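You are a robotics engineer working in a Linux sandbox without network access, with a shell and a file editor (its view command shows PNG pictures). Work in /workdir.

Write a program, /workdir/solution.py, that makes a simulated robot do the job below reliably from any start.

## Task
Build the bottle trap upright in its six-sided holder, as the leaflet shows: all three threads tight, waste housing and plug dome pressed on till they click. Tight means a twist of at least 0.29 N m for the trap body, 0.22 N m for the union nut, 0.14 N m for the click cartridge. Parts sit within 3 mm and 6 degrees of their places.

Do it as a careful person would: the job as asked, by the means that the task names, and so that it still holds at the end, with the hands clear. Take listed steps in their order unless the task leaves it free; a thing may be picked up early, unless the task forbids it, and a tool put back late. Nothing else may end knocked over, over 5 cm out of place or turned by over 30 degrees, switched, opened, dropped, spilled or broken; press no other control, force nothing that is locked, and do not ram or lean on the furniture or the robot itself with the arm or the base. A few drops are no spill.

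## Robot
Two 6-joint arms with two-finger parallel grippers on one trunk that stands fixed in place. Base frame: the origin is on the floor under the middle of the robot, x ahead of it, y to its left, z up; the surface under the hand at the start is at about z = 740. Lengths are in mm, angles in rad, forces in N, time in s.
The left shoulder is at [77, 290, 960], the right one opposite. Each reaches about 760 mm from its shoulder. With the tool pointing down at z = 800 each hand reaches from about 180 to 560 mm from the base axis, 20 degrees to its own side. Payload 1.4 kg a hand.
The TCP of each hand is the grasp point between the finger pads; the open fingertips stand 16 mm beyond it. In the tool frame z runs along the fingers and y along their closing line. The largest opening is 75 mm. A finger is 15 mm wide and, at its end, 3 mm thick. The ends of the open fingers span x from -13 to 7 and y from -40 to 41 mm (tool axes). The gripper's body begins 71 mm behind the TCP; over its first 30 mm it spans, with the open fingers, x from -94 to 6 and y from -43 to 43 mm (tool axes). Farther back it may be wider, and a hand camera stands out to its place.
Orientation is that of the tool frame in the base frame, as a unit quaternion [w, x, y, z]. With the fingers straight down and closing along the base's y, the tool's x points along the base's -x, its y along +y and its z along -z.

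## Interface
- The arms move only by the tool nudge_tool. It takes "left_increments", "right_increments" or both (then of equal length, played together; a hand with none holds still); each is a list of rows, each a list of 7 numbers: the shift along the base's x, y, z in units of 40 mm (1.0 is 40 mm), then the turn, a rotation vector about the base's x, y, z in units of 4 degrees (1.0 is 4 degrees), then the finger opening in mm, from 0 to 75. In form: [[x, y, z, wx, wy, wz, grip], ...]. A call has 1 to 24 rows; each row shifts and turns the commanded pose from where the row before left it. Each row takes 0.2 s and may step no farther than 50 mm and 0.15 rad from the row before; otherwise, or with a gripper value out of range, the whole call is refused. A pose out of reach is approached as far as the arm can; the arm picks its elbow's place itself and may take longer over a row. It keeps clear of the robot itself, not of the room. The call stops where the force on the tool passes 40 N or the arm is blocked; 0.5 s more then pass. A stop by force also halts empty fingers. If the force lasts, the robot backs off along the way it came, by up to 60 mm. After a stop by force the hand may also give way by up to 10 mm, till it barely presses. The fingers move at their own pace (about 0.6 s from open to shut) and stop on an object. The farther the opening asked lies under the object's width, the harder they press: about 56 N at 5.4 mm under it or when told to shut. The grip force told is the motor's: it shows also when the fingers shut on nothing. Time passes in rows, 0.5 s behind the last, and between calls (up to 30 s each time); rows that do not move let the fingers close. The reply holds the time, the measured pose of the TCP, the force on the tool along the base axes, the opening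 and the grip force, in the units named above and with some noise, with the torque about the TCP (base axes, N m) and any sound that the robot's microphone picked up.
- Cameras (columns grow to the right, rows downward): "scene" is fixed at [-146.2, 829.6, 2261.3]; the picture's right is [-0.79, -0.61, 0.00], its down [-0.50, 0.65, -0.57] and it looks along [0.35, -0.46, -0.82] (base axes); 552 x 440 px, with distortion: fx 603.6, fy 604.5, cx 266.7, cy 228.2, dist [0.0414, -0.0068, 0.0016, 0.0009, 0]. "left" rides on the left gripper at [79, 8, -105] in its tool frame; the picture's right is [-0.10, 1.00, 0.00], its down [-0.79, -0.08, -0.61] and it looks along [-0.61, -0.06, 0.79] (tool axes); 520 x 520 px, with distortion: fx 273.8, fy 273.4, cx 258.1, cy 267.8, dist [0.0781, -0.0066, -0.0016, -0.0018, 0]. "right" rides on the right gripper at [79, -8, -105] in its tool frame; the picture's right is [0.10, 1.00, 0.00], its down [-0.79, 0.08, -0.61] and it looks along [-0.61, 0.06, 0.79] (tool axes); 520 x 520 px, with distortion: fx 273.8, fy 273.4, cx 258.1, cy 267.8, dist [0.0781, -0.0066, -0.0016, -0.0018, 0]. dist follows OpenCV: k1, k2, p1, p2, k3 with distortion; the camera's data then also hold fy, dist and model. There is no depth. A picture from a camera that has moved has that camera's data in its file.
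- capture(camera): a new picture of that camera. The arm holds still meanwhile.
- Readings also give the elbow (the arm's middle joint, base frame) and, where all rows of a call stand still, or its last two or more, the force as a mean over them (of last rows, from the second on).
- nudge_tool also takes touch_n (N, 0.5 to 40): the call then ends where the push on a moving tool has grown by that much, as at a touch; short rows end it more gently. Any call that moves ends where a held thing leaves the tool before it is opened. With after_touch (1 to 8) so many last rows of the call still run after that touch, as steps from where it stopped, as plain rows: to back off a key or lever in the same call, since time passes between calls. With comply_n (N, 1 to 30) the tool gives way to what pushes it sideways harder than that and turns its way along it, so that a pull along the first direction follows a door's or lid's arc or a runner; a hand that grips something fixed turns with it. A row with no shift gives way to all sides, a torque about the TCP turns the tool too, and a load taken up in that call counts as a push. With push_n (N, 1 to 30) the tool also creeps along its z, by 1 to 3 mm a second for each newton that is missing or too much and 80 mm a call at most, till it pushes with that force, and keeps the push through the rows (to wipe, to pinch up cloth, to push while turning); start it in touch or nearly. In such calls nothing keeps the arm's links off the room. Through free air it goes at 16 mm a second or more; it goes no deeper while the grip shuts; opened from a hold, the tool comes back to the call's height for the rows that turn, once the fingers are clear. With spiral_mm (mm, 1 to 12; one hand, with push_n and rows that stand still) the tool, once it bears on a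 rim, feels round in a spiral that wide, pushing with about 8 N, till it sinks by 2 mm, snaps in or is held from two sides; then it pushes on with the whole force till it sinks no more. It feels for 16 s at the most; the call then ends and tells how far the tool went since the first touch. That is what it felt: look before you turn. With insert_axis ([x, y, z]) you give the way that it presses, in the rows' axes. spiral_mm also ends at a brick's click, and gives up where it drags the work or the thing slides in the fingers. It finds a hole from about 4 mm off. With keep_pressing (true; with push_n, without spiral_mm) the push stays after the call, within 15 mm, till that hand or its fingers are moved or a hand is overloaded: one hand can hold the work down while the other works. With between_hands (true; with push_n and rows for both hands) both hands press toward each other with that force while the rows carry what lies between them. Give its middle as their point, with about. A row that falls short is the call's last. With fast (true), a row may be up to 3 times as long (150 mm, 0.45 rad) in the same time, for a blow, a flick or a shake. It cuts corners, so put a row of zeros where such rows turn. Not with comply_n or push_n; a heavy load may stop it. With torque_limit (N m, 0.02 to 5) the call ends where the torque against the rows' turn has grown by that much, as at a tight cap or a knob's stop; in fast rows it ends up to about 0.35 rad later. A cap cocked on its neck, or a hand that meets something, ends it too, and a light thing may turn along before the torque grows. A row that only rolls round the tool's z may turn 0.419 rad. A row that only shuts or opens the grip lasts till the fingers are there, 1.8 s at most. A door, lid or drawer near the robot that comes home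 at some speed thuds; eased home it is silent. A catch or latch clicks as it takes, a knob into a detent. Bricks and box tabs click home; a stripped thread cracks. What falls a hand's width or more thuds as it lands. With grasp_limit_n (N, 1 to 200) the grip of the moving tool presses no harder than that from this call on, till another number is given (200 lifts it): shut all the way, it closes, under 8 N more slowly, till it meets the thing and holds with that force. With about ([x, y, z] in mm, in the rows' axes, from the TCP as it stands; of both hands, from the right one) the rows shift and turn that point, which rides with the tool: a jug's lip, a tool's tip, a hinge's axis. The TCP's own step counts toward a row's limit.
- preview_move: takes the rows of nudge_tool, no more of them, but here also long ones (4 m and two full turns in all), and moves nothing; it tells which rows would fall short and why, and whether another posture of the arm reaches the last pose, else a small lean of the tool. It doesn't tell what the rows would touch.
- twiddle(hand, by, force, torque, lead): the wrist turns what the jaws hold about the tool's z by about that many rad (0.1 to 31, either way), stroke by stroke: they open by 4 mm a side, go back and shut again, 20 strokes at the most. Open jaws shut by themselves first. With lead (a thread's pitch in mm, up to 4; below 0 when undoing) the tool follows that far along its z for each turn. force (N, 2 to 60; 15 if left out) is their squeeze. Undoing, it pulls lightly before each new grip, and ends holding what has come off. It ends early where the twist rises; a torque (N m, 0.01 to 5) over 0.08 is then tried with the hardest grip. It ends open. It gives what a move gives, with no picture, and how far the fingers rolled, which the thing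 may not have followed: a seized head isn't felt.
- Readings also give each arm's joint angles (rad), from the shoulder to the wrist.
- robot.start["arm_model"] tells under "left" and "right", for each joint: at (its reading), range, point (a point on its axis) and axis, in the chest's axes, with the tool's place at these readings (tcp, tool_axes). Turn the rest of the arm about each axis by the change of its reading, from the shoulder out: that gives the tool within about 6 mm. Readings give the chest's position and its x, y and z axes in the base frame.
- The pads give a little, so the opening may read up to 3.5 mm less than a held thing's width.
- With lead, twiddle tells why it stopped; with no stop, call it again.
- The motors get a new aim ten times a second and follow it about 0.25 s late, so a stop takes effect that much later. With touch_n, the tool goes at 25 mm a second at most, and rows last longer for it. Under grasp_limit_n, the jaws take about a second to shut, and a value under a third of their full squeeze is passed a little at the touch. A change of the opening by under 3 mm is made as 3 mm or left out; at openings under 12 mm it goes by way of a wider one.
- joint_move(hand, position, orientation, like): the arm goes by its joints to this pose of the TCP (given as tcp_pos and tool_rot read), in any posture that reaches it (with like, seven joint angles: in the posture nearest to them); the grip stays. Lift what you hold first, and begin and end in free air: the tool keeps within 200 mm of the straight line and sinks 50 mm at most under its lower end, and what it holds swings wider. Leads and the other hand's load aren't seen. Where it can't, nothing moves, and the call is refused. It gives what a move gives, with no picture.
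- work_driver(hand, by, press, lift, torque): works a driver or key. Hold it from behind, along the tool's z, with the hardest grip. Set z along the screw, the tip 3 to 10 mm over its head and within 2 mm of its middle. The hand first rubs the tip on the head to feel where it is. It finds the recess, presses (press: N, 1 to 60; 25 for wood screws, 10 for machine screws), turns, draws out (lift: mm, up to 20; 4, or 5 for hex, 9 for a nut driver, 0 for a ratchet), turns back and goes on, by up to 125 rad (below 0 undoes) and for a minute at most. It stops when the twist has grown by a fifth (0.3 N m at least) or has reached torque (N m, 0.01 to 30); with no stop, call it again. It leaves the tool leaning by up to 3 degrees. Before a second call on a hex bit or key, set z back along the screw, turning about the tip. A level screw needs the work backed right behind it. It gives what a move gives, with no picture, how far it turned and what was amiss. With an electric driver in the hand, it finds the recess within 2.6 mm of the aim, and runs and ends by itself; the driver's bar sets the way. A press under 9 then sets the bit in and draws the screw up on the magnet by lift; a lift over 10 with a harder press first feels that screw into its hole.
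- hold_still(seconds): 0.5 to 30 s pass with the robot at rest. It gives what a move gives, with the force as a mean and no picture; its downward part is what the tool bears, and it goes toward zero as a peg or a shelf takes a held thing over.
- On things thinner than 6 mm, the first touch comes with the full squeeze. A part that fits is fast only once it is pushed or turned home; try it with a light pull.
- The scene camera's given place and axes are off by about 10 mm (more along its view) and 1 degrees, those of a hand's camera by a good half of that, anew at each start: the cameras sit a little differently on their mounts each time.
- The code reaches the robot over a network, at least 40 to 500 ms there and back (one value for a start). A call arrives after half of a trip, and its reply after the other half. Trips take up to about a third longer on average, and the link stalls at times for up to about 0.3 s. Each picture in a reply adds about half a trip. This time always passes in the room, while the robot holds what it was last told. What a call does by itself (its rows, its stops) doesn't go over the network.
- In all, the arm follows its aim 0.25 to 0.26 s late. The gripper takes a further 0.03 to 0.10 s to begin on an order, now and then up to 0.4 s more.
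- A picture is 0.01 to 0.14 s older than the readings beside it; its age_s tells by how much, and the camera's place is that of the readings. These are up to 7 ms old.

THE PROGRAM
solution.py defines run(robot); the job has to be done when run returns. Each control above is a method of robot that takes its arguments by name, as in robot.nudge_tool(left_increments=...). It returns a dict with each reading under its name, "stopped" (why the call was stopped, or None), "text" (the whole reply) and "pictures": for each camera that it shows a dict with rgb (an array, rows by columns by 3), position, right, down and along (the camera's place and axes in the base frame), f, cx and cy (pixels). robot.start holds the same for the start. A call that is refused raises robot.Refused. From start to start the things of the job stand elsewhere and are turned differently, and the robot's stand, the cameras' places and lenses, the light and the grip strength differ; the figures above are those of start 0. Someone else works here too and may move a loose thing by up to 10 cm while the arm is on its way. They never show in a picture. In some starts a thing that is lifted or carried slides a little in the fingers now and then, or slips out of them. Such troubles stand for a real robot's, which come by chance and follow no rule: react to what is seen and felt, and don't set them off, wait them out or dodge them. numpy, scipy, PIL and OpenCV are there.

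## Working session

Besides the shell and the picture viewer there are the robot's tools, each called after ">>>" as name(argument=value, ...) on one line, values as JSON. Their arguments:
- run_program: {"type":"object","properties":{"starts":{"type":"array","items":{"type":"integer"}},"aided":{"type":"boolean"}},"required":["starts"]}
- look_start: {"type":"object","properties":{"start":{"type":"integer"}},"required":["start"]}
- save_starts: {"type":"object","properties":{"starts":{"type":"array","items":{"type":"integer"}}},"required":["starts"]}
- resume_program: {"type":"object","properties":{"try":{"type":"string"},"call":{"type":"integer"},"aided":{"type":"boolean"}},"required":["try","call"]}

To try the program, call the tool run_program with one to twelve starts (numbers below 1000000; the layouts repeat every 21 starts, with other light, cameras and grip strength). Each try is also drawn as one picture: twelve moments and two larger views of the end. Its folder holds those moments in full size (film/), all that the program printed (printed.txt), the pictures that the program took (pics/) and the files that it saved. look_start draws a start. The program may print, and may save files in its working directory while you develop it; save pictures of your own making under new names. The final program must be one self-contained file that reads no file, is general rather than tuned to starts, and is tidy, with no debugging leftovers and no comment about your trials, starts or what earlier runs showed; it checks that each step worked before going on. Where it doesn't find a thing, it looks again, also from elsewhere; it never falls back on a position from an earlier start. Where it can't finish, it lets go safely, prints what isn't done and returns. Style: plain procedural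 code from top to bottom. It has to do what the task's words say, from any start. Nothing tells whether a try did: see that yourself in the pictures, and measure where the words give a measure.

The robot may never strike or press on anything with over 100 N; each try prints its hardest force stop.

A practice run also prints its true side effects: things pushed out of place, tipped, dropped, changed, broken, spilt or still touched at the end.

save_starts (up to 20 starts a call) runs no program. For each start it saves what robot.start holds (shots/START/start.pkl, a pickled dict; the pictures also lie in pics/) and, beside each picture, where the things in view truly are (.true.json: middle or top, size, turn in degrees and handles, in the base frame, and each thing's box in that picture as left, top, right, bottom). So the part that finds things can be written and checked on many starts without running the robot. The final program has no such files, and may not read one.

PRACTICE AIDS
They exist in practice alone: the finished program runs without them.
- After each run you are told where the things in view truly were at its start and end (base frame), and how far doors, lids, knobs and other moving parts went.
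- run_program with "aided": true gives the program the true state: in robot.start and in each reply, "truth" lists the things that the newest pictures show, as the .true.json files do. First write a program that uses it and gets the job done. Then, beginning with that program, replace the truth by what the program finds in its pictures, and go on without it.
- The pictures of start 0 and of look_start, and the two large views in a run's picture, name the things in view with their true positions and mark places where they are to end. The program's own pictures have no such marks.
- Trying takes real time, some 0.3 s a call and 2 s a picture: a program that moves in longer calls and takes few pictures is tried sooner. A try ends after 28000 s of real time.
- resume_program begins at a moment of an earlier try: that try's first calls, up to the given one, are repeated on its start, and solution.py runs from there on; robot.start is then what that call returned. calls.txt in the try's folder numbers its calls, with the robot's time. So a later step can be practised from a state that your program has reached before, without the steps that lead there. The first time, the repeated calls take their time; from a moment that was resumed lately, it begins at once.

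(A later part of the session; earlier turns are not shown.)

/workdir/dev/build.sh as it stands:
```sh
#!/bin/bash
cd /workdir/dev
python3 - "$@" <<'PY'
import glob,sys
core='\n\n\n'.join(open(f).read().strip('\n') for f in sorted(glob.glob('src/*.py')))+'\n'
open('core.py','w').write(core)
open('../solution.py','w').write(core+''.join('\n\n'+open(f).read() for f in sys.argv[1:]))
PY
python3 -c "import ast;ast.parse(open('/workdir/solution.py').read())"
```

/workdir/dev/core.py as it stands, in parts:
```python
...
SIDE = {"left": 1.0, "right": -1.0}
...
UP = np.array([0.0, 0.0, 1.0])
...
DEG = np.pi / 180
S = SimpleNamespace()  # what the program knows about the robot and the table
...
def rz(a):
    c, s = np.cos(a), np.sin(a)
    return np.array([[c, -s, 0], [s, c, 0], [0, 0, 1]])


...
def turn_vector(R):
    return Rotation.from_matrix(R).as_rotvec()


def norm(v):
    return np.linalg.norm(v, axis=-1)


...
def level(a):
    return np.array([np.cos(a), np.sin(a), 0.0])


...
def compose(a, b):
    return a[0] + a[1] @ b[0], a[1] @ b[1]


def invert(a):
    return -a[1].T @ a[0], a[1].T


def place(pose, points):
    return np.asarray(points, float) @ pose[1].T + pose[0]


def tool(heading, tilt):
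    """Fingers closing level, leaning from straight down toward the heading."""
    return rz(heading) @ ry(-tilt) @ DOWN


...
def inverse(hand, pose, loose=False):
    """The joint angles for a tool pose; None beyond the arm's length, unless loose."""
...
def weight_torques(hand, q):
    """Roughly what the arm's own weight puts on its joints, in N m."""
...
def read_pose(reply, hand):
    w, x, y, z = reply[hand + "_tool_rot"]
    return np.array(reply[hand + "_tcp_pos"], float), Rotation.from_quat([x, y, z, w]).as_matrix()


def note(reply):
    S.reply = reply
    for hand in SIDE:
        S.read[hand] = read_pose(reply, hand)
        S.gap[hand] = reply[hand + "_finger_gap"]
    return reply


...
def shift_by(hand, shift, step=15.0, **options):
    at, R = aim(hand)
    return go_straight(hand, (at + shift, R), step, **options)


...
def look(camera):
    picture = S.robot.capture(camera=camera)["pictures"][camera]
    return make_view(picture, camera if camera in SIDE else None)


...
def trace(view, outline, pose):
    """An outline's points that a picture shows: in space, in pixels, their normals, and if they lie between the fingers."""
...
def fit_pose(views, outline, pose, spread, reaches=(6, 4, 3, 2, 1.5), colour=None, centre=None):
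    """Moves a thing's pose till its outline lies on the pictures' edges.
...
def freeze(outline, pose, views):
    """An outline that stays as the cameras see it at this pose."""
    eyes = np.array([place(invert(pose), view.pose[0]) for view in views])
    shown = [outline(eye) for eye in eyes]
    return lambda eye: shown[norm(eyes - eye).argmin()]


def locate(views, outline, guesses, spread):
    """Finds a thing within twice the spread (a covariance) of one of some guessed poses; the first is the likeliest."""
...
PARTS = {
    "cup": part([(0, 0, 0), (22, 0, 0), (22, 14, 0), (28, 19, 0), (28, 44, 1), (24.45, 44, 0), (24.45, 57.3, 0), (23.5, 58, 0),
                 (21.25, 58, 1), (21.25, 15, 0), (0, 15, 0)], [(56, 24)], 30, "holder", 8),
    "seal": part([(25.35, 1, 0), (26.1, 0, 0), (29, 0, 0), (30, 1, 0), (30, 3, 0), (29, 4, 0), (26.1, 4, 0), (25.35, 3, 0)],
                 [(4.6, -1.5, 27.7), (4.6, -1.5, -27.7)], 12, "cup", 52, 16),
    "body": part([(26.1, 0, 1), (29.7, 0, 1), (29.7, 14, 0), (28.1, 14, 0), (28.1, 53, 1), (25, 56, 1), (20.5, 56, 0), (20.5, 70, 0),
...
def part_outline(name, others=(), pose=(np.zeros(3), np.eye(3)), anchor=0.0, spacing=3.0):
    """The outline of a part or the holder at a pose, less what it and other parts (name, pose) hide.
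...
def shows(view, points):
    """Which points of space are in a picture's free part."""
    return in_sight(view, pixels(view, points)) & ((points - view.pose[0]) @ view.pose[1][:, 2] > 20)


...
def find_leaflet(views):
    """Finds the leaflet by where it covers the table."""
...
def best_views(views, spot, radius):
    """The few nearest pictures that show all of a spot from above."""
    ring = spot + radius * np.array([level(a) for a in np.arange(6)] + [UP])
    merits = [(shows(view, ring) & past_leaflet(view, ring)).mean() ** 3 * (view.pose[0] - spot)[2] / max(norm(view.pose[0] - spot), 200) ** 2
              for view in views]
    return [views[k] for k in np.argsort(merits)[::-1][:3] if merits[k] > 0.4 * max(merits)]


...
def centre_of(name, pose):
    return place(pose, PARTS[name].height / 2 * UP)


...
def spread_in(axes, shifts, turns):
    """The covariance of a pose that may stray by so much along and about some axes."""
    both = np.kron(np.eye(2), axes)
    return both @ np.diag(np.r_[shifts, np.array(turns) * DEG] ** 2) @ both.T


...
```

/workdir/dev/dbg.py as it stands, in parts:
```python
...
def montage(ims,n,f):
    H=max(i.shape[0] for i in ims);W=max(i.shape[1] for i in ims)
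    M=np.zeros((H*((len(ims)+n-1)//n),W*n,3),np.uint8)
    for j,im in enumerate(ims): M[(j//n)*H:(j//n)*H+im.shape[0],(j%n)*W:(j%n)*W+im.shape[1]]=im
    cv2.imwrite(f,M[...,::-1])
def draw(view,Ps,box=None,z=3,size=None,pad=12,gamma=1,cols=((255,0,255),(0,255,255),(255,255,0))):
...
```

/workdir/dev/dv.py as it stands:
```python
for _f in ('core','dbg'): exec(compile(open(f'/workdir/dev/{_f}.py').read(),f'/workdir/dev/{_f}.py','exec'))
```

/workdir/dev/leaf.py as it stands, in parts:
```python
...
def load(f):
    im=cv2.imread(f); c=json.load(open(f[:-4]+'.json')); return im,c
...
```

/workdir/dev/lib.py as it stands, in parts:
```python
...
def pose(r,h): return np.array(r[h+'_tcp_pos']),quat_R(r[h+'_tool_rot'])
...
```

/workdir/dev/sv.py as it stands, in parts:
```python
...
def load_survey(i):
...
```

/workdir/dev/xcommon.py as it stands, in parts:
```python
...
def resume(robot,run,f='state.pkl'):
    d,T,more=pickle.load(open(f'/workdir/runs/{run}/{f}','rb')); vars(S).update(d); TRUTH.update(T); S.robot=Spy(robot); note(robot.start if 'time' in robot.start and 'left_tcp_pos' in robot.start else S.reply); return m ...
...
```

View /workdir/dev/a.png

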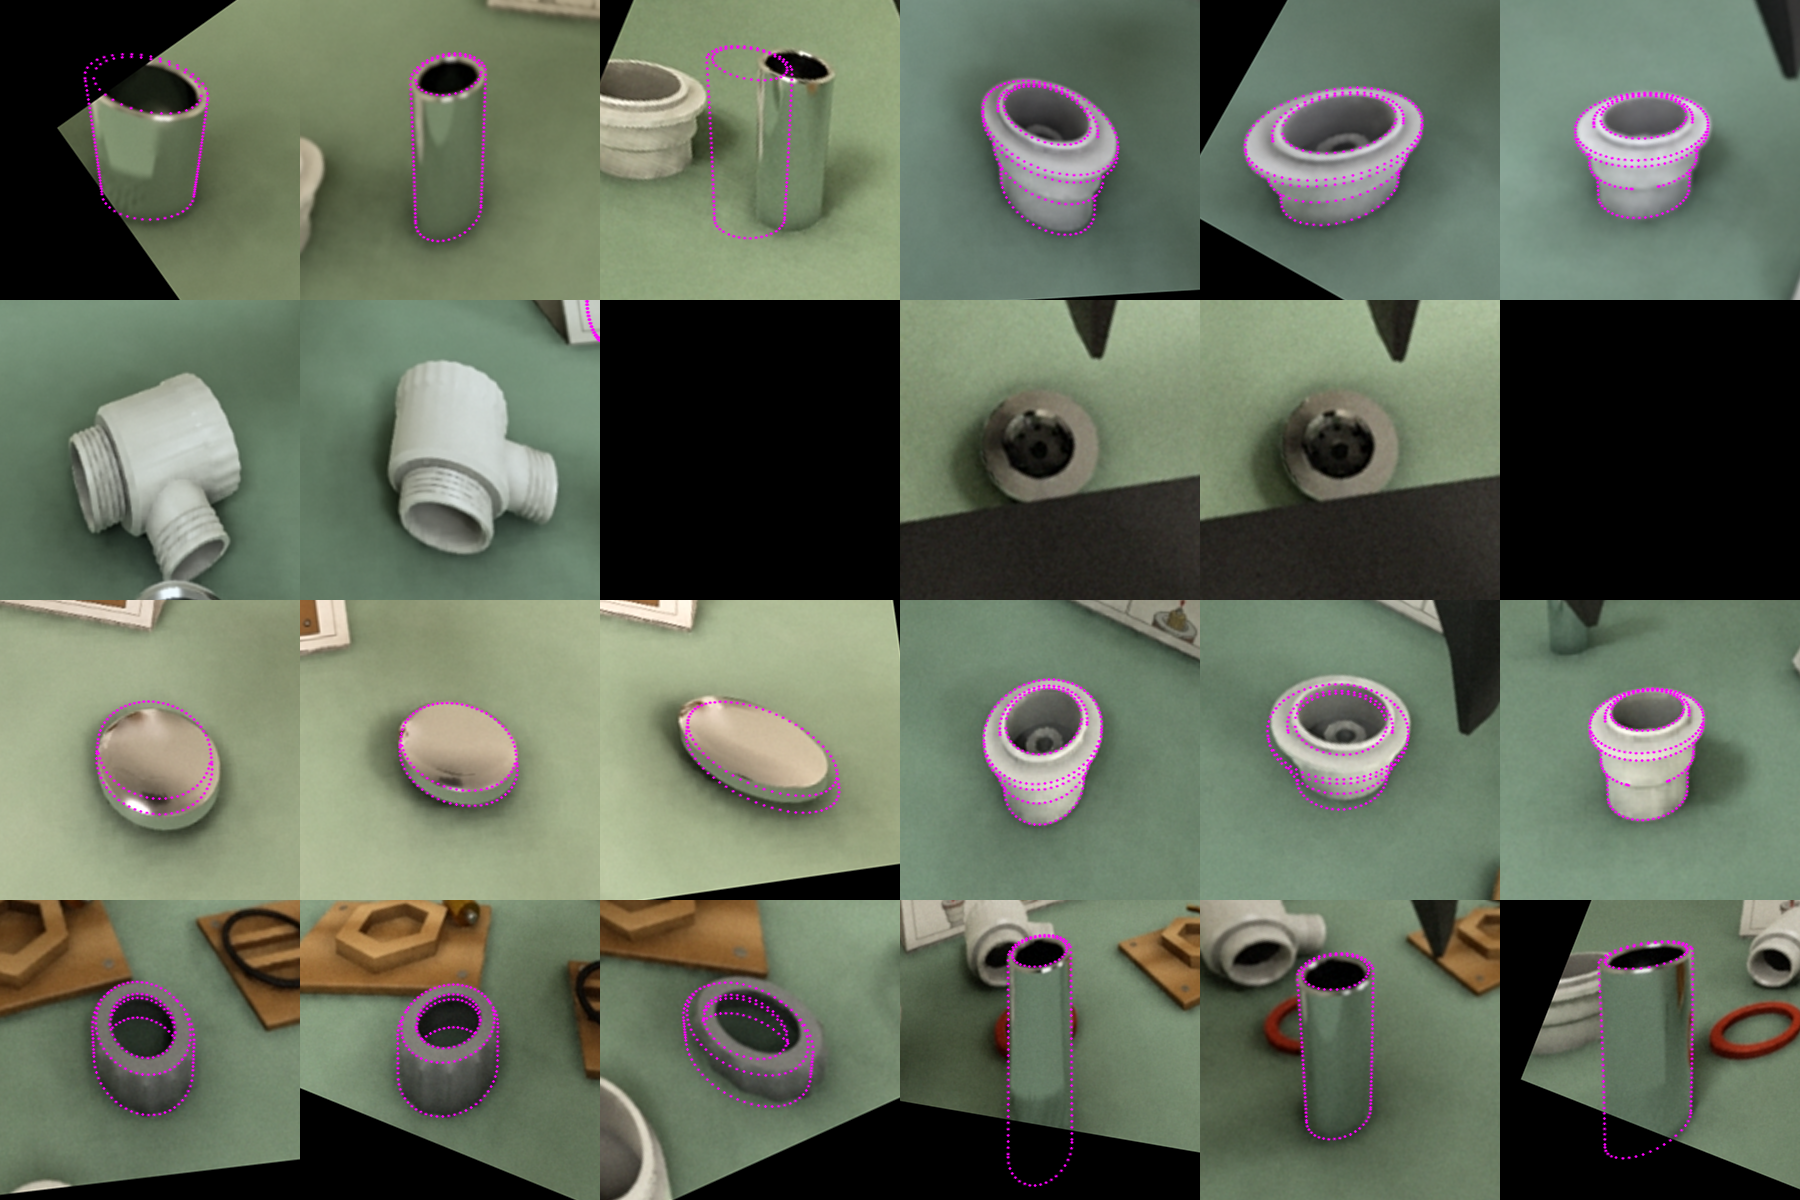

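```bash
cd /workdir/dev; cat > t7.py <<'EOF'
import sys
exec(open('sv.py').read().split("if __name__")[0])
for i in map(int,sys.argv[1:]):
    views,TP,T=load_survey(i); views=[v for v in views if v.hand]; print('layout',i,[S.errors[h][:6]/DEG for h in SIDE]); print([np.r_[S.errors[h][6:14]/DEG,S.errors[h][20:23],S.errors[h][23:]/DEG] for h in SIDE])
    for k,v in enumerate(views):
        out=[]
        for n in ('cup','seal','nut','housing','gasket','strainer','washer'):
            c=centre_of(n,TP[n])
            if shows(v,c+np.array([[25,0,0],[-25,0,0],[0,25,0],[0,-25,0.]])).all() and norm(c-v.pose[0])<480:
                h=PARTS[n].height/2; f=locate([v],part_outline(n,anchor=h,spacing=4),[(c,TP[n][1])],spread_in(np.eye(3),[12,12,.3],[.3,.3,.01]))
                if f.support>.5: out.append('%s %.0f,%.0f'%(n[:2],*(f.pose[0]-c)[:2]))
        q=inverse(v.hand,v.read,True)
        if k>=24 or k%3==0: print(k,v.hand[0],q,'%.2f'%weight_torques(v.hand,q)[5],'|'.join(out),'age',v.lens.get('age_s'))
EOF
python3 t7.py 0 13
```

```text
layout 0 [array([ 0.73,  0.22, -0.25,  2.82,  1.  ,  0.13]), array([-0.92,  0.01,  0.25,  3.59, -0.98, -1.6 ])]
[array([ 0.05, -0.  ,  0.42,  0.15,  0.24,  0.1 ,  0.11,  0.13, -0.21, -1.63, -0.02,  0.09, -0.21]), array([ 0.05,  0.01,  0.39,  0.88,  0.25, -0.15,  0.06,  0.16,  0.24,  1.71,  0.22, -0.24, -0.33])]
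0 l [0.4  0.15 1.67 0.84 1.66 0.28] -0.00 ho -0,1 age 0.029
3 l [ 0.29  0.81  0.6   1.33  1.23 -1.32] 0.02 nu 0,-3 age 0.028
6 l [0.72 0.44 1.41 1.06 1.86 1.53] -0.01  age 0.043
9 l [0.54 0.88 0.77 1.38 1.65 1.33] -0.01  age 0.046
12 r [0.03 0.06 1.8  0.95 1.68 0.15] 0.00 cu -1,-0|se -0,0|ga 1,-1|st -2,-0|wa -0,-0 age 0.046
15 r [ 0.12  0.48  1.55  0.83  0.87 -1.47] 0.01 nu 0,1 age 0.017
18 r [0.97 0.26 1.99 0.3  2.37 0.32] 0.02 cu -3,2 age 0.036
21 r [ 0.1   0.29  1.81  0.53  1.01 -0.56] -0.01 cu -1,-1|nu 0,-0 age 0.031
24 l [-0.35 -0.42  2.36  0.73  1.55 -0.01] -0.00 ho 0,2 age 0.02
25 l [-0.71 -0.04  2.03  1.01  1.14 -1.4 ] 0.00 ho -5,6 age 0.045
26 l [-0.18  0.75  0.97  0.93  1.54 -0.01] -0.00  age 0.021
27 l [-0.45  0.77  1.04  0.91  1.02 -0.96] 0.00  age 0.031
28 l [ 0.51 -0.3   2.28  0.69  1.54 -0.01] -0.00  age 0.041
29 l [ 0.18  0.06  1.94  1.    1.14 -1.37] 0.00  age 0.04
30 l [ 0.26  0.84  0.81  1.    1.55 -0.01] -0.00  age 0.028
31 l [ 0.    0.85  0.91  0.97  1.02 -0.95] 0.00  age 0.018
32 r [ 0.52 -0.29  2.27  0.67  1.58  0.02] -0.00 se 1,-0|nu 1,-0|wa 1,-0 age 0.039
33 r [ 0.22  0.06  1.95  0.97  1.17 -1.31] 0.00 se 0,-0|nu 1,-1 age 0.041
34 r [0.27 0.87 0.78 1.   1.57 0.02] -0.00 cu 4,-3 age 0.035
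35 r [ 0.03  0.86  0.92  0.94  1.05 -0.91] 0.00 cu 0,-0 age 0.042
36 r [-0.35 -0.39  2.35  0.71  1.58  0.01] 0.00 se 0,1|ga 3,-1|wa 1,1 age 0.025
37 r [-0.68 -0.02  2.03  0.98  1.18 -1.34] 0.00 ga 3,-0|wa 2,1 age 0.017
38 r [-0.17  0.79  0.93  0.93  1.58  0.02] -0.00 st 0,-1 age 0.039
39 r [-0.43  0.79  1.02  0.9   1.05 -0.92] 0.00 cu -2,-2|st -0,-0 age 0.043
layout 13 [array([-1.78,  0.55, -0.84, -0.13,  1.48, -2.14]), array([ 2.07, -0.59,  0.63, -6.04,  0.17,  0.59])]
[array([ 0.02,  0.11,  0.42,  0.55,  0.29,  0.1 ,  0.16,  0.26,  0.41, -0.79, -1.42, -0.11, -0.75]), array([ 0.03, -0.03,  0.27,  0.26,  0.23,  0.04,  0.21,  0.11, -0.5 ,  0.77,  3.74, -0.62,  0.  ])]
0 l [0.72 0.43 1.32 0.74 1.76 0.07] 0.01 cu -0,1 age 0.039
3 l [1.1  0.87 0.85 0.92 2.2  0.93] -0.00 cu 1,1|se 1,0|wa 1,-1 age 0.028
6 l [0.66 0.74 0.76 1.11 1.6  0.34] -0.01 cu -1,0|se -1,-1 age 0.028
9 l [0.89 0.56 1.39 0.59 1.9  1.04] -0.02 cu -0,1|se 0,-0|ga 0,1 age 0.045
12 r [-0.31  0.29  1.53  1.    1.68  0.16] 0.00 se 0,-1|wa 1,-1 age 0.014
15 r [-0.66  0.36  1.65  1.26  1.04 -1.79] -0.00 cu 0,1|se 0,-0|st 1,1|wa 1,1 age 0.03
18 r [-0.11  0.49  1.53  0.76  1.01 -0.78] -0.01 cu -0,1|ga -1,-0 age 0.04
21 r [0.69 0.44 1.7  0.77 2.42 0.72] 0.02 se -0,1|wa 0,0 age 0.027
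24 l [ 0.16 -0.18  2.17  0.73  1.55  0.06] -0.00 nu -0,2|ho -1,2|ga 2,0 age 0.016
25 l [0.42 0.17 1.8  1.07 1.95 1.35] -0.00 nu 1,-0|ho 0,-0 age 0.021
26 l [0.08 0.65 1.29 0.58 1.56 0.05] -0.00  age 0.048
27 l [0.26 0.88 0.87 0.88 1.94 0.65] -0.00  age 0.039
28 r [ 0.66  0.25  1.77  0.8   1.56 -0.  ] -0.00 ho -0,-3|ga 1,0 age 0.03
29 r [ 0.43  0.56  1.31  1.23  1.16 -1.24] -0.01 ho 1,-3|ga 1,1 age 0.033
30 r [ 0.4   0.72  1.01  0.87  1.56 -0.  ] -0.00  age 0.021
31 l [0.77 0.09 1.89 0.42 1.97 0.47] -0.00  age 0.018
32 r [ 0.04 -0.09  2.16  0.76  1.56  0.  ] -0.00 cu -1,-1|se -0,-1|ga -1,-1|st 1,-2|wa 1,-2 age 0.042
33 r [0.32 0.23 1.78 1.12 1.97 1.29] 0.01 cu -1,1|se -0,0|wa 1,-1 age 0.031
34 r [0.02 0.75 1.18 0.69 1.56 0.  ] -0.00  age 0.044
35 r [-0.15  0.97  0.76  1.    1.17 -0.6 ] -0.00  age 0.032
36 r [-0.6   0.2   1.87  0.77  1.55 -0.01] -0.00 st 2,0|wa 1,-0 age 0.024
37 r [-0.37  0.51  1.4   1.2   1.96  1.23] 0.01  age 0.046
38 r [-0.36  1.03  0.68  0.91  1.56  0.  ] -0.00  age 0.035
39 r [-0.44  1.14  0.47  1.03  1.36 -0.29] -0.00  age 0.037
```

```bash
cd /workdir/dev; cat > t8.py <<'EOF'
import sys
exec(open('sv.py').read().split("if __name__")[0])
views,TP,T=load_survey(0); views=[v for v in views if v.hand]; find_leaflet(views)
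c=centre_of('tube',TP['tube']); vs=best_views(views,c,16); print([[k for k,w in enumerate(views) if w is v] for v in vs], c)
ims=[]
for v in vs:
    print(v.hand,inverse(v.hand,v.read,True),v.read[0],{k:x for k,x in v.lens.items() if k!='rgb'}.get('age_s'))
    ims.append(draw(v,[trace(v,part_outline(n),p)[0] for n,p in TP.items()]+[trace(v,holder_outline,S.fixed['holder'])[0],trace(v,rack_outline,S.fixed['rack'])[0]],[0,0,520,520],1.2))
montage(ims,3,'a.png')
EOF
python3 t8.py; sed -n 1,12p ../runs/037_start0/calls.txt | cut -c1-200
```

```text
[[11], [0], [22]] [507.96 237.36 790.  ]
left [0.43 0.83 0.65 1.36 1.53 0.13] [494.12  88.96 976.32] 0.028
left [0.4  0.15 1.67 0.84 1.66 0.28] [416.44 149.62 986.94] 0.029
right [0.79 0.98 0.57 1.29 1.81 0.74] [436.96  63.45 927.77] 0.023
1 3.3 s nudge_tool
2 6.8 s nudge_tool
3 7.3 s capture
4 11.7 s nudge_tool
5 12.3 s capture
6 14.4 s nudge_tool
7 15.0 s capture
8 18.0 s nudge_tool
9 18.6 s capture
10 22.6 s nudge_tool
11 23.1 s capture
12 25.9 s nudge_tool
```

View /workdir/dev/a.png

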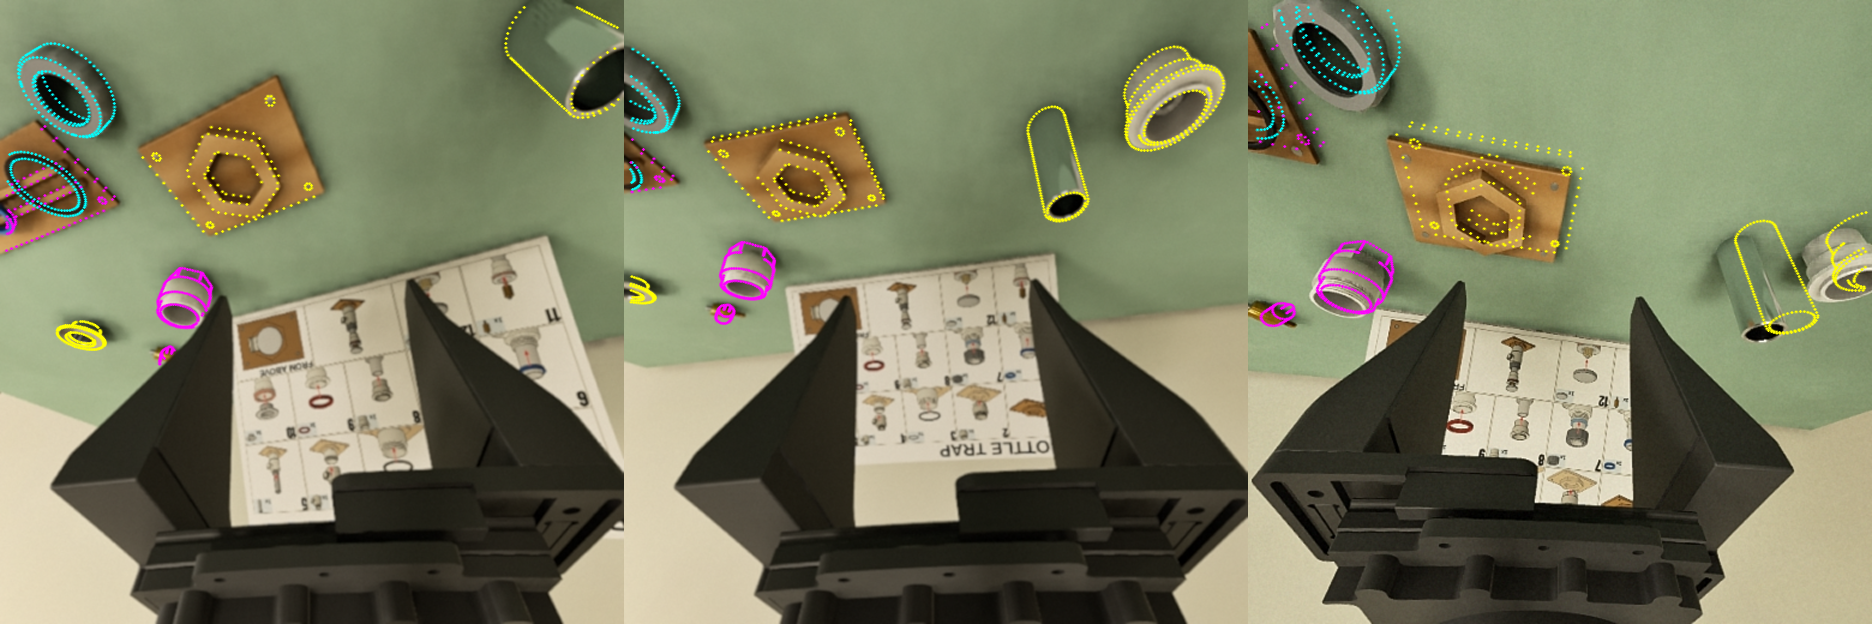

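```bash
cd /workdir/dev; ls ../runs/037_start0/pics | grep right.png | sed -n 10,14p; sed -n 44,54p ../runs/037_start0/calls.txt; cat > t9.py <<'EOF'
import sys
exec(open('sv.py').read().split("if __name__")[0])
for i in range(21):
    views,TP,T=load_survey(i); views=[v for v in views if v.hand]; out=[]
    for k,v in enumerate(views):
        if shows(v,S.fixed['holder'][0]+np.array([[45,0,0],[-45,0,0],[0,45,0],[0,-45,0.]])).all() and norm(v.pose[0]-S.fixed['holder'][0])<480:
            f=locate([v],holder_outline,[S.fixed['holder']],spread_in(np.eye(3),[20,20,.3],[.3,.3,1])); e=f.pose[0]-S.fixed['holder'][0]
            if norm(e)>3.5: out.append('%d%s:%.0f(%.2f)'%(k,v.hand[0],norm(e),f.support))
    print(i,*out)
EOF
python3 t9.py
```

```text
059_right.png
061_right.png
064_right.png
066_right.png
090_right.png
44 95.2 s capture
45 98.5 s nudge_tool
46 99.0 s capture
47 102.0 s nudge_tool
48 102.5 s capture
49 105.9 s nudge_tool
50 106.6 s capture
51 110.0 s nudge_tool
52 110.6 s capture
53 114.6 s nudge_tool
54 116.5 s nudge_tool
0 20r:11(0.80) 22r:17(0.79)
1
2
3 7l:9(0.65)
4
5 1l:9(0.75) 3l:4(0.77) 6l:8(0.73) 7l:11(0.79) 9l:5(0.74) 11l:14(0.72) 18r:7(0.79)
6
7 11l:4(0.65)
8
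9
10
11
12
13
14 21r:4(0.51)
15 35r:11(0.75)
16 1l:9(0.57) 8l:9(0.49)
17 29l:4(0.50)
18
19
20
```

```bash
cd /workdir/dev; cat > t9.py <<'EOF'
import sys
exec(open('sv.py').read().split("if __name__")[0])
for i in (0,3,5,15,16):
    views,TP,T=load_survey(i); views=[v for v in views if v.hand]; print(i,[S.errors[h][:6]/DEG for h in SIDE])
    for k,v in enumerate(views):
        if shows(v,S.fixed['holder'][0]+np.array([[45,0,0],[-45,0,0],[0,45,0],[0,-45,0.]])).all() and norm(v.pose[0]-S.fixed['holder'][0])<480:
            f=locate([v],holder_outline,[S.fixed['holder']],spread_in(np.eye(3),[20,20,.3],[.3,.3,1])); f=fit_pose([v],holder_outline,f.pose,[20]*3+[.06]*3,(3,2,1.5)); e=f.pose[0]-S.fixed['holder'][0]
            q=inverse(v.hand,v.read,True)
            if norm(e)>4 or i==5 and k<12 or (i==0 and k>17 and k<24): print('  ',k,v.hand[0],q,'e',e,turn_vector(f.pose[1]@S.fixed['holder'][1].T)/DEG,'%.2f'%f.support,weight_torques(v.hand,q)[3:],v.lens['age_s'])
EOF
python3 t9.py
```

```text
0 [array([ 0.73,  0.22, -0.25,  2.82,  1.  ,  0.13]), array([-0.92,  0.01,  0.25,  3.59, -0.98, -1.6 ])]
   18 r [0.97 0.26 1.99 0.3  2.37 0.32] e [-0.09  0.56  0.03] [-0.37  0.33 -0.23] 0.75 [ 0.72 -0.28  0.02] 0.036
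   19 r [ 0.62  0.56  1.38  0.64  1.65 -0.34] e [-0.75  1.08 -0.58] [-0.13  0.61  0.14] 0.84 [ 0.74 -0.05  0.01] 0.032
   20 r [ 0.21  0.96  0.75  1.25  0.81 -1.53] e [ 9.18 -6.03  0.48] [ 0.07  0.2  -0.92] 0.81 [0.25 0.29 0.01] 0.038
   21 r [ 0.1   0.29  1.81  0.53  1.01 -0.56] e [-0.14 -0.18 -0.24] [-0.06  0.76  0.2 ] 0.82 [ 0.64  0.2  -0.01] 0.031
   22 r [0.79 0.98 0.57 1.29 1.81 0.74] e [12.68 -9.25  1.56] [-0.19  0.05 -1.03] 0.87 [ 0.39 -0.07 -0.  ] 0.023
   23 r [ 0.5  -0.33  2.53  0.1   1.68  0.09] e [ 0.02 -0.62  0.26] [-0.35  0.51 -0.17] 0.82 [ 1.08 -0.03  0.  ] 0.035
3 [array([-0.46,  1.41,  0.11,  2.43,  3.06,  1.02]), array([ 1.92,  0.02,  0.2 , -1.21,  2.2 , -2.46])]
   7 l [0.85 0.91 0.56 1.28 1.7  0.76] e [-1.49 -7.4   3.29] [-0.59 -0.17 -0.89] 0.80 [ 0.52 -0.02 -0.01] 0.043
5 [array([  3.66,  -1.4 ,   5.08, -10.57,   0.92,   0.47]), array([-2.75, -0.  , -0.39,  3.03,  0.36, -2.57])]
   0 l [ 0.52  0.8   1.04  0.52  1.   -0.67] e [-2.6  -2.5  -2.38] [-0.82 -0.45 -0.13] 0.71 [0.97 0.17 0.01] 0.039
   1 l [0.82 0.92 0.71 1.   1.47 0.57] e [-5.85 -6.22  1.77] [-0.72 -0.57 -0.61] 0.88 [ 0.69  0.07 -0.02] 0.025
   2 l [1.07 0.98 0.78 0.73 1.7  0.26] e [ 2.8  -3.41 -1.64] [-0.55 -0.3  -0.19] 0.76 [ 0.86 -0.04 -0.  ] 0.045
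   3 l [ 0.93  0.73  1.27  0.46  1.61 -0.3 ] e [ 4.08 -0.04 -1.62] [-0.65  0.01 -0.39] 0.80 [ 0.9  -0.03  0.01] 0.034
   4 l [0.98 0.58 1.42 0.47 1.88 0.51] e [ 1.55 -1.46 -1.51] [-0.68 -0.23 -0.21] 0.82 [ 0.88 -0.1  -0.01] 0.039
   5 l [ 0.85  0.78  0.99  0.88  1.25 -0.14] e [ 1.98 -1.89 -1.51] [-0.48 -0.32 -0.38] 0.85 [ 0.66  0.13 -0.01] 0.024
   6 l [ 0.8   0.61  1.54  0.24  1.2  -0.23] e [ 5.46  5.05 -0.64] [-0.52 -0.51 -0.15] 0.74 [ 0.96  0.12 -0.01] 0.047
   7 l [1.02 0.97 0.62 1.03 1.9  0.72] e [-6.04 -8.71 -0.44] [-0.81 -0.23 -0.66] 0.82 [ 0.7  -0.11 -0.01] 0.045
   8 l [ 1.03  0.75  1.23  0.46  1.93 -0.  ] e [ 2.58 -1.19 -2.04] [-0.67  0.06 -0.36] 0.79 [ 0.9  -0.13  0.02] 0.036
   9 l [0.87 0.49 1.7  0.15 1.61 0.54] e [2.33 3.9  0.31] [-0.67 -0.56 -0.19] 0.80 [ 1.03  0.01 -0.02] 0.022
   10 l [ 0.82  0.87  0.78  1.09  1.3  -0.79] e [-0.63 -3.06 -1.71] [-0.55 -0.24 -0.23] 0.83 [0.54 0.08 0.01] 0.015
   11 l [ 0.87  1.08  0.56  0.87  1.65 -0.28] e [-12.87  -6.85   0.77] [-0.8   0.12 -1.02] 0.81 [ 0.85 -0.04  0.01] 0.044
   18 r [0.12 0.97 0.64 1.41 1.64 0.64] e [6.15 2.53 0.3 ] [-0.66  0.12  0.17] 0.82 [ 0.13  0.   -0.  ] 0.035
15 [array([ 2.02,  0.29,  0.31, -3.79, -0.71,  0.26]), array([-2.41, -0.14,  0.21,  2.75, -1.64,  4.89])]
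   35 r [ 0.17  1.04  0.62  1.06  1.05 -1.01] e [10.53 -5.93  0.44] [-0.06 -0.4  -0.92] 0.76 [0.57 0.18 0.01] 0.064
16 [array([ 2.2 ,  0.75, -0.23, -3.92, -0.24,  2.76]), array([-2.31,  0.22,  0.2 ,  1.18, -0.9 , -1.99])]
   1 l [ 0.69  0.92  0.59  1.28  1.11 -0.42] e [-5.87 -3.2   3.65] [-0.38 -0.48 -0.38] 0.69 [ 0.45  0.18 -0.01] 0.024
   8 l [0.78 0.92 0.49 1.23 1.47 0.38] e [-7.72 -4.11  4.31] [-0.61 -0.68 -0.41] 0.77 [ 0.67  0.06 -0.02] 0.046
```

```bash
cd /workdir/dev; cat > e7.py <<'EOF'
def run(robot):
    r=robot.start; print(r['text'][:1500]); 
    for h in SIDE:
        p=read_pose(r,h); print(h,inverse(h,p,True),r[h+'_joint angles'] if h+'_joint angles' in r else list(r))
    r=robot.hold_still(seconds=2); print([l for l in r['text'].split('\n') if 'chest' in l or 'right_tcp' in l])
EOF
./build.sh xcommon.py e7.py
```

```text
(no output)
```

>>> resume_program(try="037_start0", call=49)

```text
start 0: the program ran to its end; ended at 109 s after 1 calls; force stops 0; side effects: none; picture: runs/039_start0/film.png
truly, at the start (base frame, mm): trap cup middle [625.0, -140.0, 769.0], turned -100.0 degrees; cup seal middle [465.0, -167.0, 756.0], turned -90.0 degrees; dip tube middle [521.0, 242.0, 790.0], turned -168.0 degrees; cone washer middle [465.0, -246.0, 758.0], turned -94.0 degrees; basin gasket middle [527.0, -456.0, 744.0], turned 50.0 degrees; waste strainer middle [648.0, -352.0, 751.0], turned -124.0 degrees; trap body middle [323.0, 280.0, 766.0], turned -175.0 degrees; union nut middle [422.0, -81.0, 752.0], turned -147.0 degrees; waste housing middle [505.0, 324.0, 764.0], turned 59.0 degrees; click cartridge middle [747.0, -283.0, 751.0], turned 42.0 degrees; plug dome middle [298.0, -276.0, 751.0], turned -166.0 degrees
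truly, at the end (base frame, mm): trap cup middle [625.0, -140.0, 769.0], turned -100.0 degrees; cup seal middle [465.0, -167.0, 756.0], turned -90.0 degrees; dip tube middle [521.0, 242.0, 790.0], turned -168.0 degrees; cone washer middle [465.0, -246.0, 758.0], turned -94.0 degrees; basin gasket middle [527.0, -456.0, 744.0], turned 50.0 degrees; waste strainer middle [648.0, -352.0, 751.0], turned -124.0 degrees; trap body middle [323.0, 280.0, 766.0], turned -175.0 degrees; union nut middle [422.0, -81.0, 752.0], turned -147.0 degrees; waste housing middle [505.0, 324.0, 764.0], turned 59.0 degrees; click cartridge middle [747.0, -283.0, 751.0], turned 42.0 degrees; plug dome middle [298.0, -276.0, 751.0], turned -166.0 degrees; leaflet middle [809.0, 60.0, 873.0], turned -91.0 degrees
time: 105.9
left_tcp_pos: [225.2, 475.7, 1012.5]
left_tool_rot: [0.163, -0.378, 0.909, 0.062]
left_contact_force: [1.1, -0.5, -0.7]
left_torque: [0.02, 0.03, 0.03]
left_finger_gap: 74.9
left_grasp_force: 0.1
left_joint angles: [-0.826, -0.265, 0.0, 1.923, 1.134, 1.546, -0.033]
left_elbow: [26.9, 264.0, 1215.0]
right_tcp_pos: [437.0, 63.1, 927.6]
right_tool_rot: [0.187, -0.004, 0.982, 0.015]
right_contact_force: [5.2, 4.1, 2.3]
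right_torque: [0.02, 0.06, 0.06]
right_finger_gap: 74.9
right_grasp_force: 0.0
right_joint angles: [0.787, 0.983, 0.0, 0.578, 1.286, 1.812, 0.742]
right_elbow: [229.0, -130.0, 1107.0]
right joints allow a turn about the tool's z of: [1.222, -0.175]
chest position: [0.1, 0.0, 960.0]
chest axes: [[1.0, 0.0, -0.0001], [0.0, 1.0, 0.0], [0.0001, 0.0, 1.0]]
left [-0.83 -0.27  1.92  1.13  1.55 -0.03] [-0.826, -0.265, 0.0, 1.923, 1.134, 1.546, -0.033]
right [0.79 0.98 0.57 1.29 1.81 0.74] [0.787, 0.983, 0.0, 0.578, 1.286, 1.812, 0.742]
['right_tcp_pos: [437.1, 63.2, 927.8]', 'chest position: [0.1, 0.0, 960.0]', 'chest axes: [[1.0, 0.0, 0.0], [0.0, 1.0, 0.0], [0.0, 0.0, 1.0]]']
```

```bash
cd /workdir/dev; cat > t10.py <<'EOF'
import sys
exec(open('sv.py').read().split("if __name__")[0])
for i,ks in ((0,(19,20,21,22,34,35)),(15,(34,35,38,39)),(3,(7,)),(16,(1,8)),(5,(18,))):
    views,TP,T=load_survey(i); views=[v for v in views if v.hand]; c=S.fixed['holder'][0]
    for k in ks:
        v=views[k]
        def outline(eye):
            cs=[]
            for o,p in [(holder_outline,S.fixed['holder']),(rack_outline,S.fixed['rack'])]+[(part_outline(n,spacing=5),TP[n]) for n in ('cup','nut','housing','gasket','strainer','seal','washer','dome') if norm(TP[n][0]-v.pose[0])<520]:
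                P,Tn=o(place(invert(p),eye+c)); cs.append((place(p,P)-c,Tn@p[1].T))
            return [np.vstack(x) for x in zip(*cs)]
        f=locate([v],outline,[(c,rz(a*DEG)) for a in (0,-1,1)],spread_in(np.eye(3),[10,10,2],[.3,.3,1])); f=fit_pose([v],freeze(outline,f.pose,[v]),f.pose,[20]*3+[.06]*3,(5,4,3,2,1.5,1.5))
        M=compose((c,np.eye(3)),invert(f.pose)); true=compose(M,v.tool); q=inverse(v.hand,v.read,True)
        print(i,k,v.hand[0],q,'%.2f/%d'%(f.support,f.count),'tool',(true[0]-v.tool[0])@rz(-SIDE[v.hand]*q[0]),turn_vector(M[1])@rz(-SIDE[v.hand]*q[0])/DEG,'dq',(inverse(v.hand,true,True)-inverse(v.hand,v.tool,True))/DEG)
EOF
python3 t10.py; python3 -c "
import pickle;d=pickle.load(open('/workdir/shots/0/start.pkl','rb'));import json;print(json.dumps(d['arm_model']['right'])[:1500])"
```

```text
0 19 r [ 0.62  0.56  1.38  0.64  1.65 -0.34] 0.79/309 tool [-1.97 -0.36  0.74] [-0.31 -0.54 -0.13] dq [ 0.07 -0.96  1.53 -1.11  0.36  0.04]
0 20 r [ 0.21  0.96  0.75  1.25  0.81 -1.53] 0.72/277 tool [-6.37  8.31 -0.05] [-0.16 -0.04  0.75] dq [ 0.98 -2.39  4.4  -2.26  0.19  0.3 ]
0 21 r [ 0.1   0.29  1.81  0.53  1.01 -0.56] 0.74/523 tool [-0.98  0.46  1.51] [-0.32 -0.14 -0.05] dq [ 0.21 -0.46  0.2   0.05  0.4   0.12]
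0 22 r [0.79 0.98 0.57 1.29 1.81 0.74] 0.77/585 tool [-4.9  14.94 -1.31] [ 0.05 -0.17  1.07] dq [ 1.69 -3.5   6.92 -3.46  0.09  0.63]
0 34 r [0.27 0.87 0.78 1.   1.57 0.02] 0.78/247 tool [-3.49  2.86 -0.4 ] [ 0.13 -0.32  0.41] dq [ 0.25 -1.98  3.73 -2.07 -0.19 -0.09]
0 35 r [ 0.03  0.86  0.92  0.94  1.05 -0.91] 0.75/405 tool [-1.39  0.04  0.95] [-0.13 -0.38 -0.07] dq [ 0.05 -1.03  1.69 -1.08  0.16  0.08]
15 34 r [ 0.44  0.58  1.47  0.4   1.59 -0.07] 0.73/346 tool [-0.76 -0.69 -0.69] [ 0.31 -0.39  0.2 ] dq [-0.23 -0.4   0.96 -0.93 -0.52 -0.16]
15 35 r [ 0.17  1.04  0.62  1.06  1.05 -1.01] 0.65/409 tool [-4.81  8.49 -1.64] [0.14 0.45 0.7 ] dq [ 0.83 -1.69  3.54 -1.49 -0.06  0.19]
15 38 r [ 0.02  0.68  1.15  0.83  1.6  -0.07] 0.70/193 tool [-2.71 -0.71 -1.75] [-0.31 -0.67 -0.47] dq [ 0.03 -1.47  2.99 -2.19  0.46  0.34]
15 39 r [-0.28  0.71  1.22  0.81  1.05 -1.05] 0.69/483 tool [ 0.28 -1.92 -1.4 ] [ 0.11  0.2  -0.15] dq [-0.26  0.33 -0.26  0.18 -0.13 -0.08]
3 7 l [0.85 0.91 0.56 1.28 1.7  0.76] 0.51/540 tool [-10.12   1.49  -2.07] [ 0.01 -0.19  0.72] dq [-0.14 -6.59 12.77 -6.26  0.2   0.56]
16 1 l [ 0.69  0.92  0.59  1.28  1.11 -0.42] 0.52/759 tool [-2.91  3.63 -3.84] [-0.06 -0.08  0.33] dq [-0.41 -2.52  5.59 -3.13 -0.08 -0.05]
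16 8 l [0.78 0.92 0.49 1.23 1.47 0.38] 0.55/673 tool [ 0.14  7.79 -2.81] [-0.29  0.54  0.15] dq [-0.97  0.84 -1.09  0.83 -0.69 -0.54]
5 18 r [0.12 0.97 0.64 1.41 1.64 0.64] 0.67/565 tool [-4.91 -2.96  0.43] [ 0.3   0.37 -0.34] dq [-0.49 -1.65  3.04 -1.02 -0.29 -0.14]
{"at": [0.50073, 0.21502, 0.0, 1.43798, 1.4837, 1.56661, 0.49916], "range": [[-2.58309, 3.01942], [-1.53589, 2.05949], [0.0, 0.0], [0.03491, 3.05433], [-1.53589, 1.53589], [0.03491, 3.10669], [-2.05949, 2.05949]], "point": [[60.0, -300.0, -40.9], [77.5, -290.4, 0.0], [77.5, -290.4, 0.0], [126.9, -263.3, 257.9], [345.4, -143.7, 297.6], [380.4, -124.6, 223.8], [345.9, -143.4, 188.3]], "axis": [[0.0, 0.0, 1.0], [-0.4801, 0.8772, 0.0], [0.0, 0.0, 0.0], [-0.4801, 0.8772, 0.0], [-0.4801, 0.8772, 0.0], [-0.8772, -0.4801, -0.0049], [0.0023, 0.006, -1.0]], "slides": [false, false, false, false, false, false, false], "tcp": [302.2, -142.6, 57.2], "tool_axes": [[-1.0, -0.0016, -0.0023], [-0.0016, 1.0, 0.006], [0.0023, 0.006, -1.0]]}
```

```bash
cd /workdir/dev; cat > e7.py <<'EOF'
def run(robot):
    resume(robot,'037_start0','state_88.pkl'); S.command=dict(S.read); S.unseen=False; h='right'
    def chk(tag):
        v=look(h); f=locate([v],holder_outline,[S.fixed['holder']],spread_in(np.eye(3),[12,12,.3],[.3,.3,1])); f=fit_pose([v],holder_outline,f.pose,[20]*3+[.06]*3,(3,2,1.5))
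        print(tag,inverse(h,v.read,True),f.pose[0]-S.fixed['holder'][0],turn_vector(f.pose[1]@S.fixed['holder'][1].T)/DEG,'%.2f'%f.support,v.lens['age_s'],S.reply[h+'_contact_force'],S.reply['chest position'],norm(v.read[0]-S.read[h][0]).round(1))
    chk('a'); chk('b'); note(robot.hold_still(seconds=3)); chk('c'); d=level(0.79)
    for k in (-5,-5,-10,-20,20,10,5,5,5): shift_by(h,k*d); chk(k)
    for k in (20,-20): shift_by(h,k*UP); chk('z%d'%k)
EOF
ls ../runs/037_start0/*.pkl; ./build.sh xcommon.py e7.py
```

```text
../runs/037_start0/state_88.pkl
```

>>> resume_program(try="037_start0", call=49)

```text
start 0: the program ran to its end; ended at 139 s after 26 calls; force stops 0; side effects: none; picture: runs/040_start0/film.png
truly, at the start (base frame, mm): trap cup middle [625.0, -140.0, 769.0], turned -100.0 degrees; cup seal middle [465.0, -167.0, 756.0], turned -90.0 degrees; dip tube middle [521.0, 242.0, 790.0], turned -168.0 degrees; cone washer middle [465.0, -246.0, 758.0], turned -94.0 degrees; basin gasket middle [527.0, -456.0, 744.0], turned 50.0 degrees; waste strainer middle [648.0, -352.0, 751.0], turned -124.0 degrees; trap body middle [323.0, 280.0, 766.0], turned -175.0 degrees; union nut middle [422.0, -81.0, 752.0], turned -147.0 degrees; waste housing middle [505.0, 324.0, 764.0], turned 59.0 degrees; click cartridge middle [747.0, -283.0, 751.0], turned 42.0 degrees; plug dome middle [298.0, -276.0, 751.0], turned -166.0 degrees
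truly, at the end (base frame, mm): trap cup middle [625.0, -140.0, 769.0], turned -100.0 degrees; cup seal middle [465.0, -167.0, 756.0], turned -90.0 degrees; dip tube middle [521.0, 242.0, 790.0], turned -168.0 degrees; cone washer middle [465.0, -246.0, 758.0], turned -94.0 degrees; basin gasket middle [527.0, -456.0, 744.0], turned 50.0 degrees; waste strainer middle [648.0, -352.0, 751.0], turned -124.0 degrees; trap body middle [323.0, 280.0, 766.0], turned -175.0 degrees; union nut middle [422.0, -81.0, 752.0], turned -147.0 degrees; waste housing middle [505.0, 324.0, 764.0], turned 59.0 degrees; click cartridge middle [747.0, -283.0, 751.0], turned 42.0 degrees; plug dome middle [298.0, -276.0, 751.0], turned -166.0 degrees; leaflet middle [809.0, 60.0, 873.0], turned -91.0 degrees
a [0.79 0.98 0.57 1.29 1.81 0.74] [12.64 -9.15  1.71] [-0.25 -0.02 -1.09] 0.87 0.023 [5.2, 4.1, 2.3] [0.1, 0.0, 960.0] 0.5
b [0.79 0.98 0.57 1.29 1.81 0.74] [12.57 -9.12  1.82] [-0.23  0.11 -1.06] 0.88 0.013 [5.2, 4.1, 2.3] [0.1, 0.0, 960.0] 0.5
c [0.79 0.99 0.57 1.29 1.81 0.74] [12.54 -8.95  1.83] [-0.2   0.04 -1.1 ] 0.88 0.022 [-2.4, -2.5, -1.3] [0.1, 0.0, 960.0] 0.5
-5 [0.79 0.95 0.63 1.27 1.81 0.74] [ 8.1  -5.32  1.47] [-0.27  0.22 -0.64] 0.86 0.025 [-4.4, -5.1, -2.5] [0.1, 0.0, 960.0] 0.7
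-5 [0.78 0.91 0.72 1.23 1.81 0.75] [ 2.71 -1.11  0.74] [-0.24  0.21 -0.07] 0.86 0.036 [5.9, 6.0, 1.9] [0.1, 0.0, 960.0] 0.4
-10 [0.79 0.84 0.84 1.18 1.81 0.75] [ 1.4  -0.53  0.71] [-0.25  0.26  0.03] 0.88 0.02 [1.3, 1.0, 0.5] [0.1, 0.0, 960.0] 0.5
-20 [0.79 0.72 1.05 1.09 1.81 0.75] [ 0.97 -0.53  0.49] [-0.3   0.23  0.03] 0.87 0.036 [4.8, 4.9, 1.6] [0.1, 0.0, 960.0] 0.7
20 [0.79 0.83 0.86 1.16 1.81 0.75] [ 0.59 -0.28 -0.31] [-0.28  0.36  0.08] 0.89 0.026 [-5.1, -4.9, -1.7] [0.1, 0.0, 960.0] 0.3
10 [0.79 0.9  0.73 1.22 1.81 0.75] [0.99 0.41 0.09] [-0.24  0.32  0.16] 0.87 0.04 [-4.1, -4.5, -2.6] [0.1, 0.0, 960.0] 0.3
5 [0.78 0.94 0.64 1.26 1.81 0.74] [ 6.65 -3.47  0.64] [-0.31  0.13 -0.38] 0.86 0.034 [-3.9, -5.8, -3.1] [0.1, 0.0, 960.0] 0.3
5 [0.78 1.   0.54 1.31 1.81 0.74] [13.33 -8.26  1.7 ] [-0.32  0.03 -1.03] 0.87 0.014 [-3.7, -4.1, -1.2] [0.1, 0.0, 960.0] 0.8
5 [0.78 1.08 0.38 1.39 1.81 0.74] [ 22.23 -14.51   3.29] [-0.29 -0.22 -2.01] 0.87 0.045 [-2.6, -2.9, -1.0] [0.1, 0.0, 960.0] 1.0
z20 [0.78 1.08 0.3  1.44 1.81 0.74] [ 21.97 -14.03   3.34] [-0.46 -0.19 -2.02] 0.88 0.018 [-3.2, -1.4, 0.8] [0.1, 0.0, 960.0] 1.3
z-20 [0.79 1.   0.55 1.3  1.81 0.75] [13.59 -9.29  1.64] [-0.21  0.04 -1.17] 0.87 0.017 [-7.3, -6.3, -1.0] [0.1, 0.0, 960.0] 1.0
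```

```bash
cd /workdir/dev; cat > e7.py <<'EOF'
def run(robot):
    resume(robot,'037_start0','state_88.pkl'); S.command=dict(S.read); S.unseen=False; h='right'; d=level(0.79)
    shift_by(h,5*d); a=[look(c).rgb for c in ('scene','left')]; print(S.reply['text'][-900:])
    shift_by(h,-25*d); b=[look(c).rgb for c in ('scene','left')]; print(S.reply['text'][-900:])
    montage([x for p,q in zip(a,b) for x in (p,q,np.uint8(np.clip(128+2*(p.astype(int)-q),0,255)))],3,'diff.png')
EOF
./build.sh xcommon.py e7.py
```

```text
(no output)
```

>>> resume_program(try="037_start0", call=49)

```text
start 0: the program ran to its end; ended at 112 s after 6 calls; force stops 0; side effects: none; picture: runs/041_start0/film.png
truly, at the start (base frame, mm): trap cup middle [625.0, -140.0, 769.0], turned -100.0 degrees; cup seal middle [465.0, -167.0, 756.0], turned -90.0 degrees; dip tube middle [521.0, 242.0, 790.0], turned -168.0 degrees; cone washer middle [465.0, -246.0, 758.0], turned -94.0 degrees; basin gasket middle [527.0, -456.0, 744.0], turned 50.0 degrees; waste strainer middle [648.0, -352.0, 751.0], turned -124.0 degrees; trap body middle [323.0, 280.0, 766.0], turned -175.0 degrees; union nut middle [422.0, -81.0, 752.0], turned -147.0 degrees; waste housing middle [505.0, 324.0, 764.0], turned 59.0 degrees; click cartridge middle [747.0, -283.0, 751.0], turned 42.0 degrees; plug dome middle [298.0, -276.0, 751.0], turned -166.0 degrees
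truly, at the end (base frame, mm): trap cup middle [625.0, -140.0, 769.0], turned -100.0 degrees; cup seal middle [465.0, -167.0, 756.0], turned -90.0 degrees; dip tube middle [521.0, 242.0, 790.0], turned -168.0 degrees; cone washer middle [465.0, -246.0, 758.0], turned -94.0 degrees; basin gasket middle [527.0, -456.0, 744.0], turned 50.0 degrees; waste strainer middle [648.0, -352.0, 751.0], turned -124.0 degrees; trap body middle [323.0, 280.0, 766.0], turned -175.0 degrees; union nut middle [422.0, -81.0, 752.0], turned -147.0 degrees; waste housing middle [505.0, 324.0, 764.0], turned 59.0 degrees; click cartridge middle [747.0, -283.0, 751.0], turned 42.0 degrees; plug dome middle [298.0, -276.0, 751.0], turned -166.0 degrees; leaflet middle [809.0, 60.0, 873.0], turned -91.0 degrees
time: 107.3
left_tcp_pos: [225.2, 475.7, 1012.5]
left_tool_rot: [0.163, -0.378, 0.909, 0.062]
left_contact_force: [0.0, 0.3, 0.4]
left_torque: [0.01, -0.01, 0.03]
left_finger_gap: 74.9
left_grasp_force: 0.1
left_joint angles: [-0.826, -0.265, 0.0, 1.923, 1.134, 1.546, -0.033]
left_elbow: [26.9, 264.0, 1215.0]
right_tcp_pos: [441.3, 66.1, 928.5]
right_tool_rot: [0.188, -0.005, 0.982, 0.014]
right_contact_force: [-3.5, -3.4, -1.4]
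right_torque: [0.03, -0.02, 0.08]
right_finger_gap: 74.9
right_grasp_force: 0.0
right_joint angles: [0.785, 1.056, 0.0, 0.433, 1.358, 1.813, 0.74]
right_elbow: [236.0, -122.9, 1089.9]
right joints allow a turn about the tool's z of: [1.222, 0.0]
chest position: [0.1, 0.0, 960.0]
chest axes: [[1.0, 0.0, 0.0], [0.0, 1.0, 0.0], [0.0, 0.0, 1.0]]
time: 110.3
left_tcp_pos: [225.2, 475.7, 1012.5]
left_tool_rot: [0.163, -0.378, 0.909, 0.062]
left_contact_force: [-0.3, -0.6, -0.4]
left_torque: [-0.02, 0.03, -0.02]
left_finger_gap: 74.9
left_grasp_force: 0.0
left_joint angles: [-0.826, -0.267, 0.0, 1.923, 1.134, 1.546, -0.033]
left_elbow: [26.9, 264.0, 1215.0]
right_tcp_pos: [423.0, 48.8, 926.4]
right_tool_rot: [0.183, -0.002, 0.983, 0.014]
right_contact_force: [5.4, 6.4, 0.2]
right_torque: [0.0, 0.08, -0.03]
right_finger_gap: 74.9
right_grasp_force: 0.2
right_joint angles: [0.785, 0.833, 0.0, 0.857, 1.164, 1.806, 0.747]
right_elbow: [212.0, -148.1, 1138.1]
right joints allow a turn about the tool's z of: [1.222, -2.793]
chest position: [0.1, 0.0, 960.0]
chest axes: [[1.0, 0.0, 0.0], [0.0, 1.0, 0.0], [0.0, 0.0, 1.0]]
```

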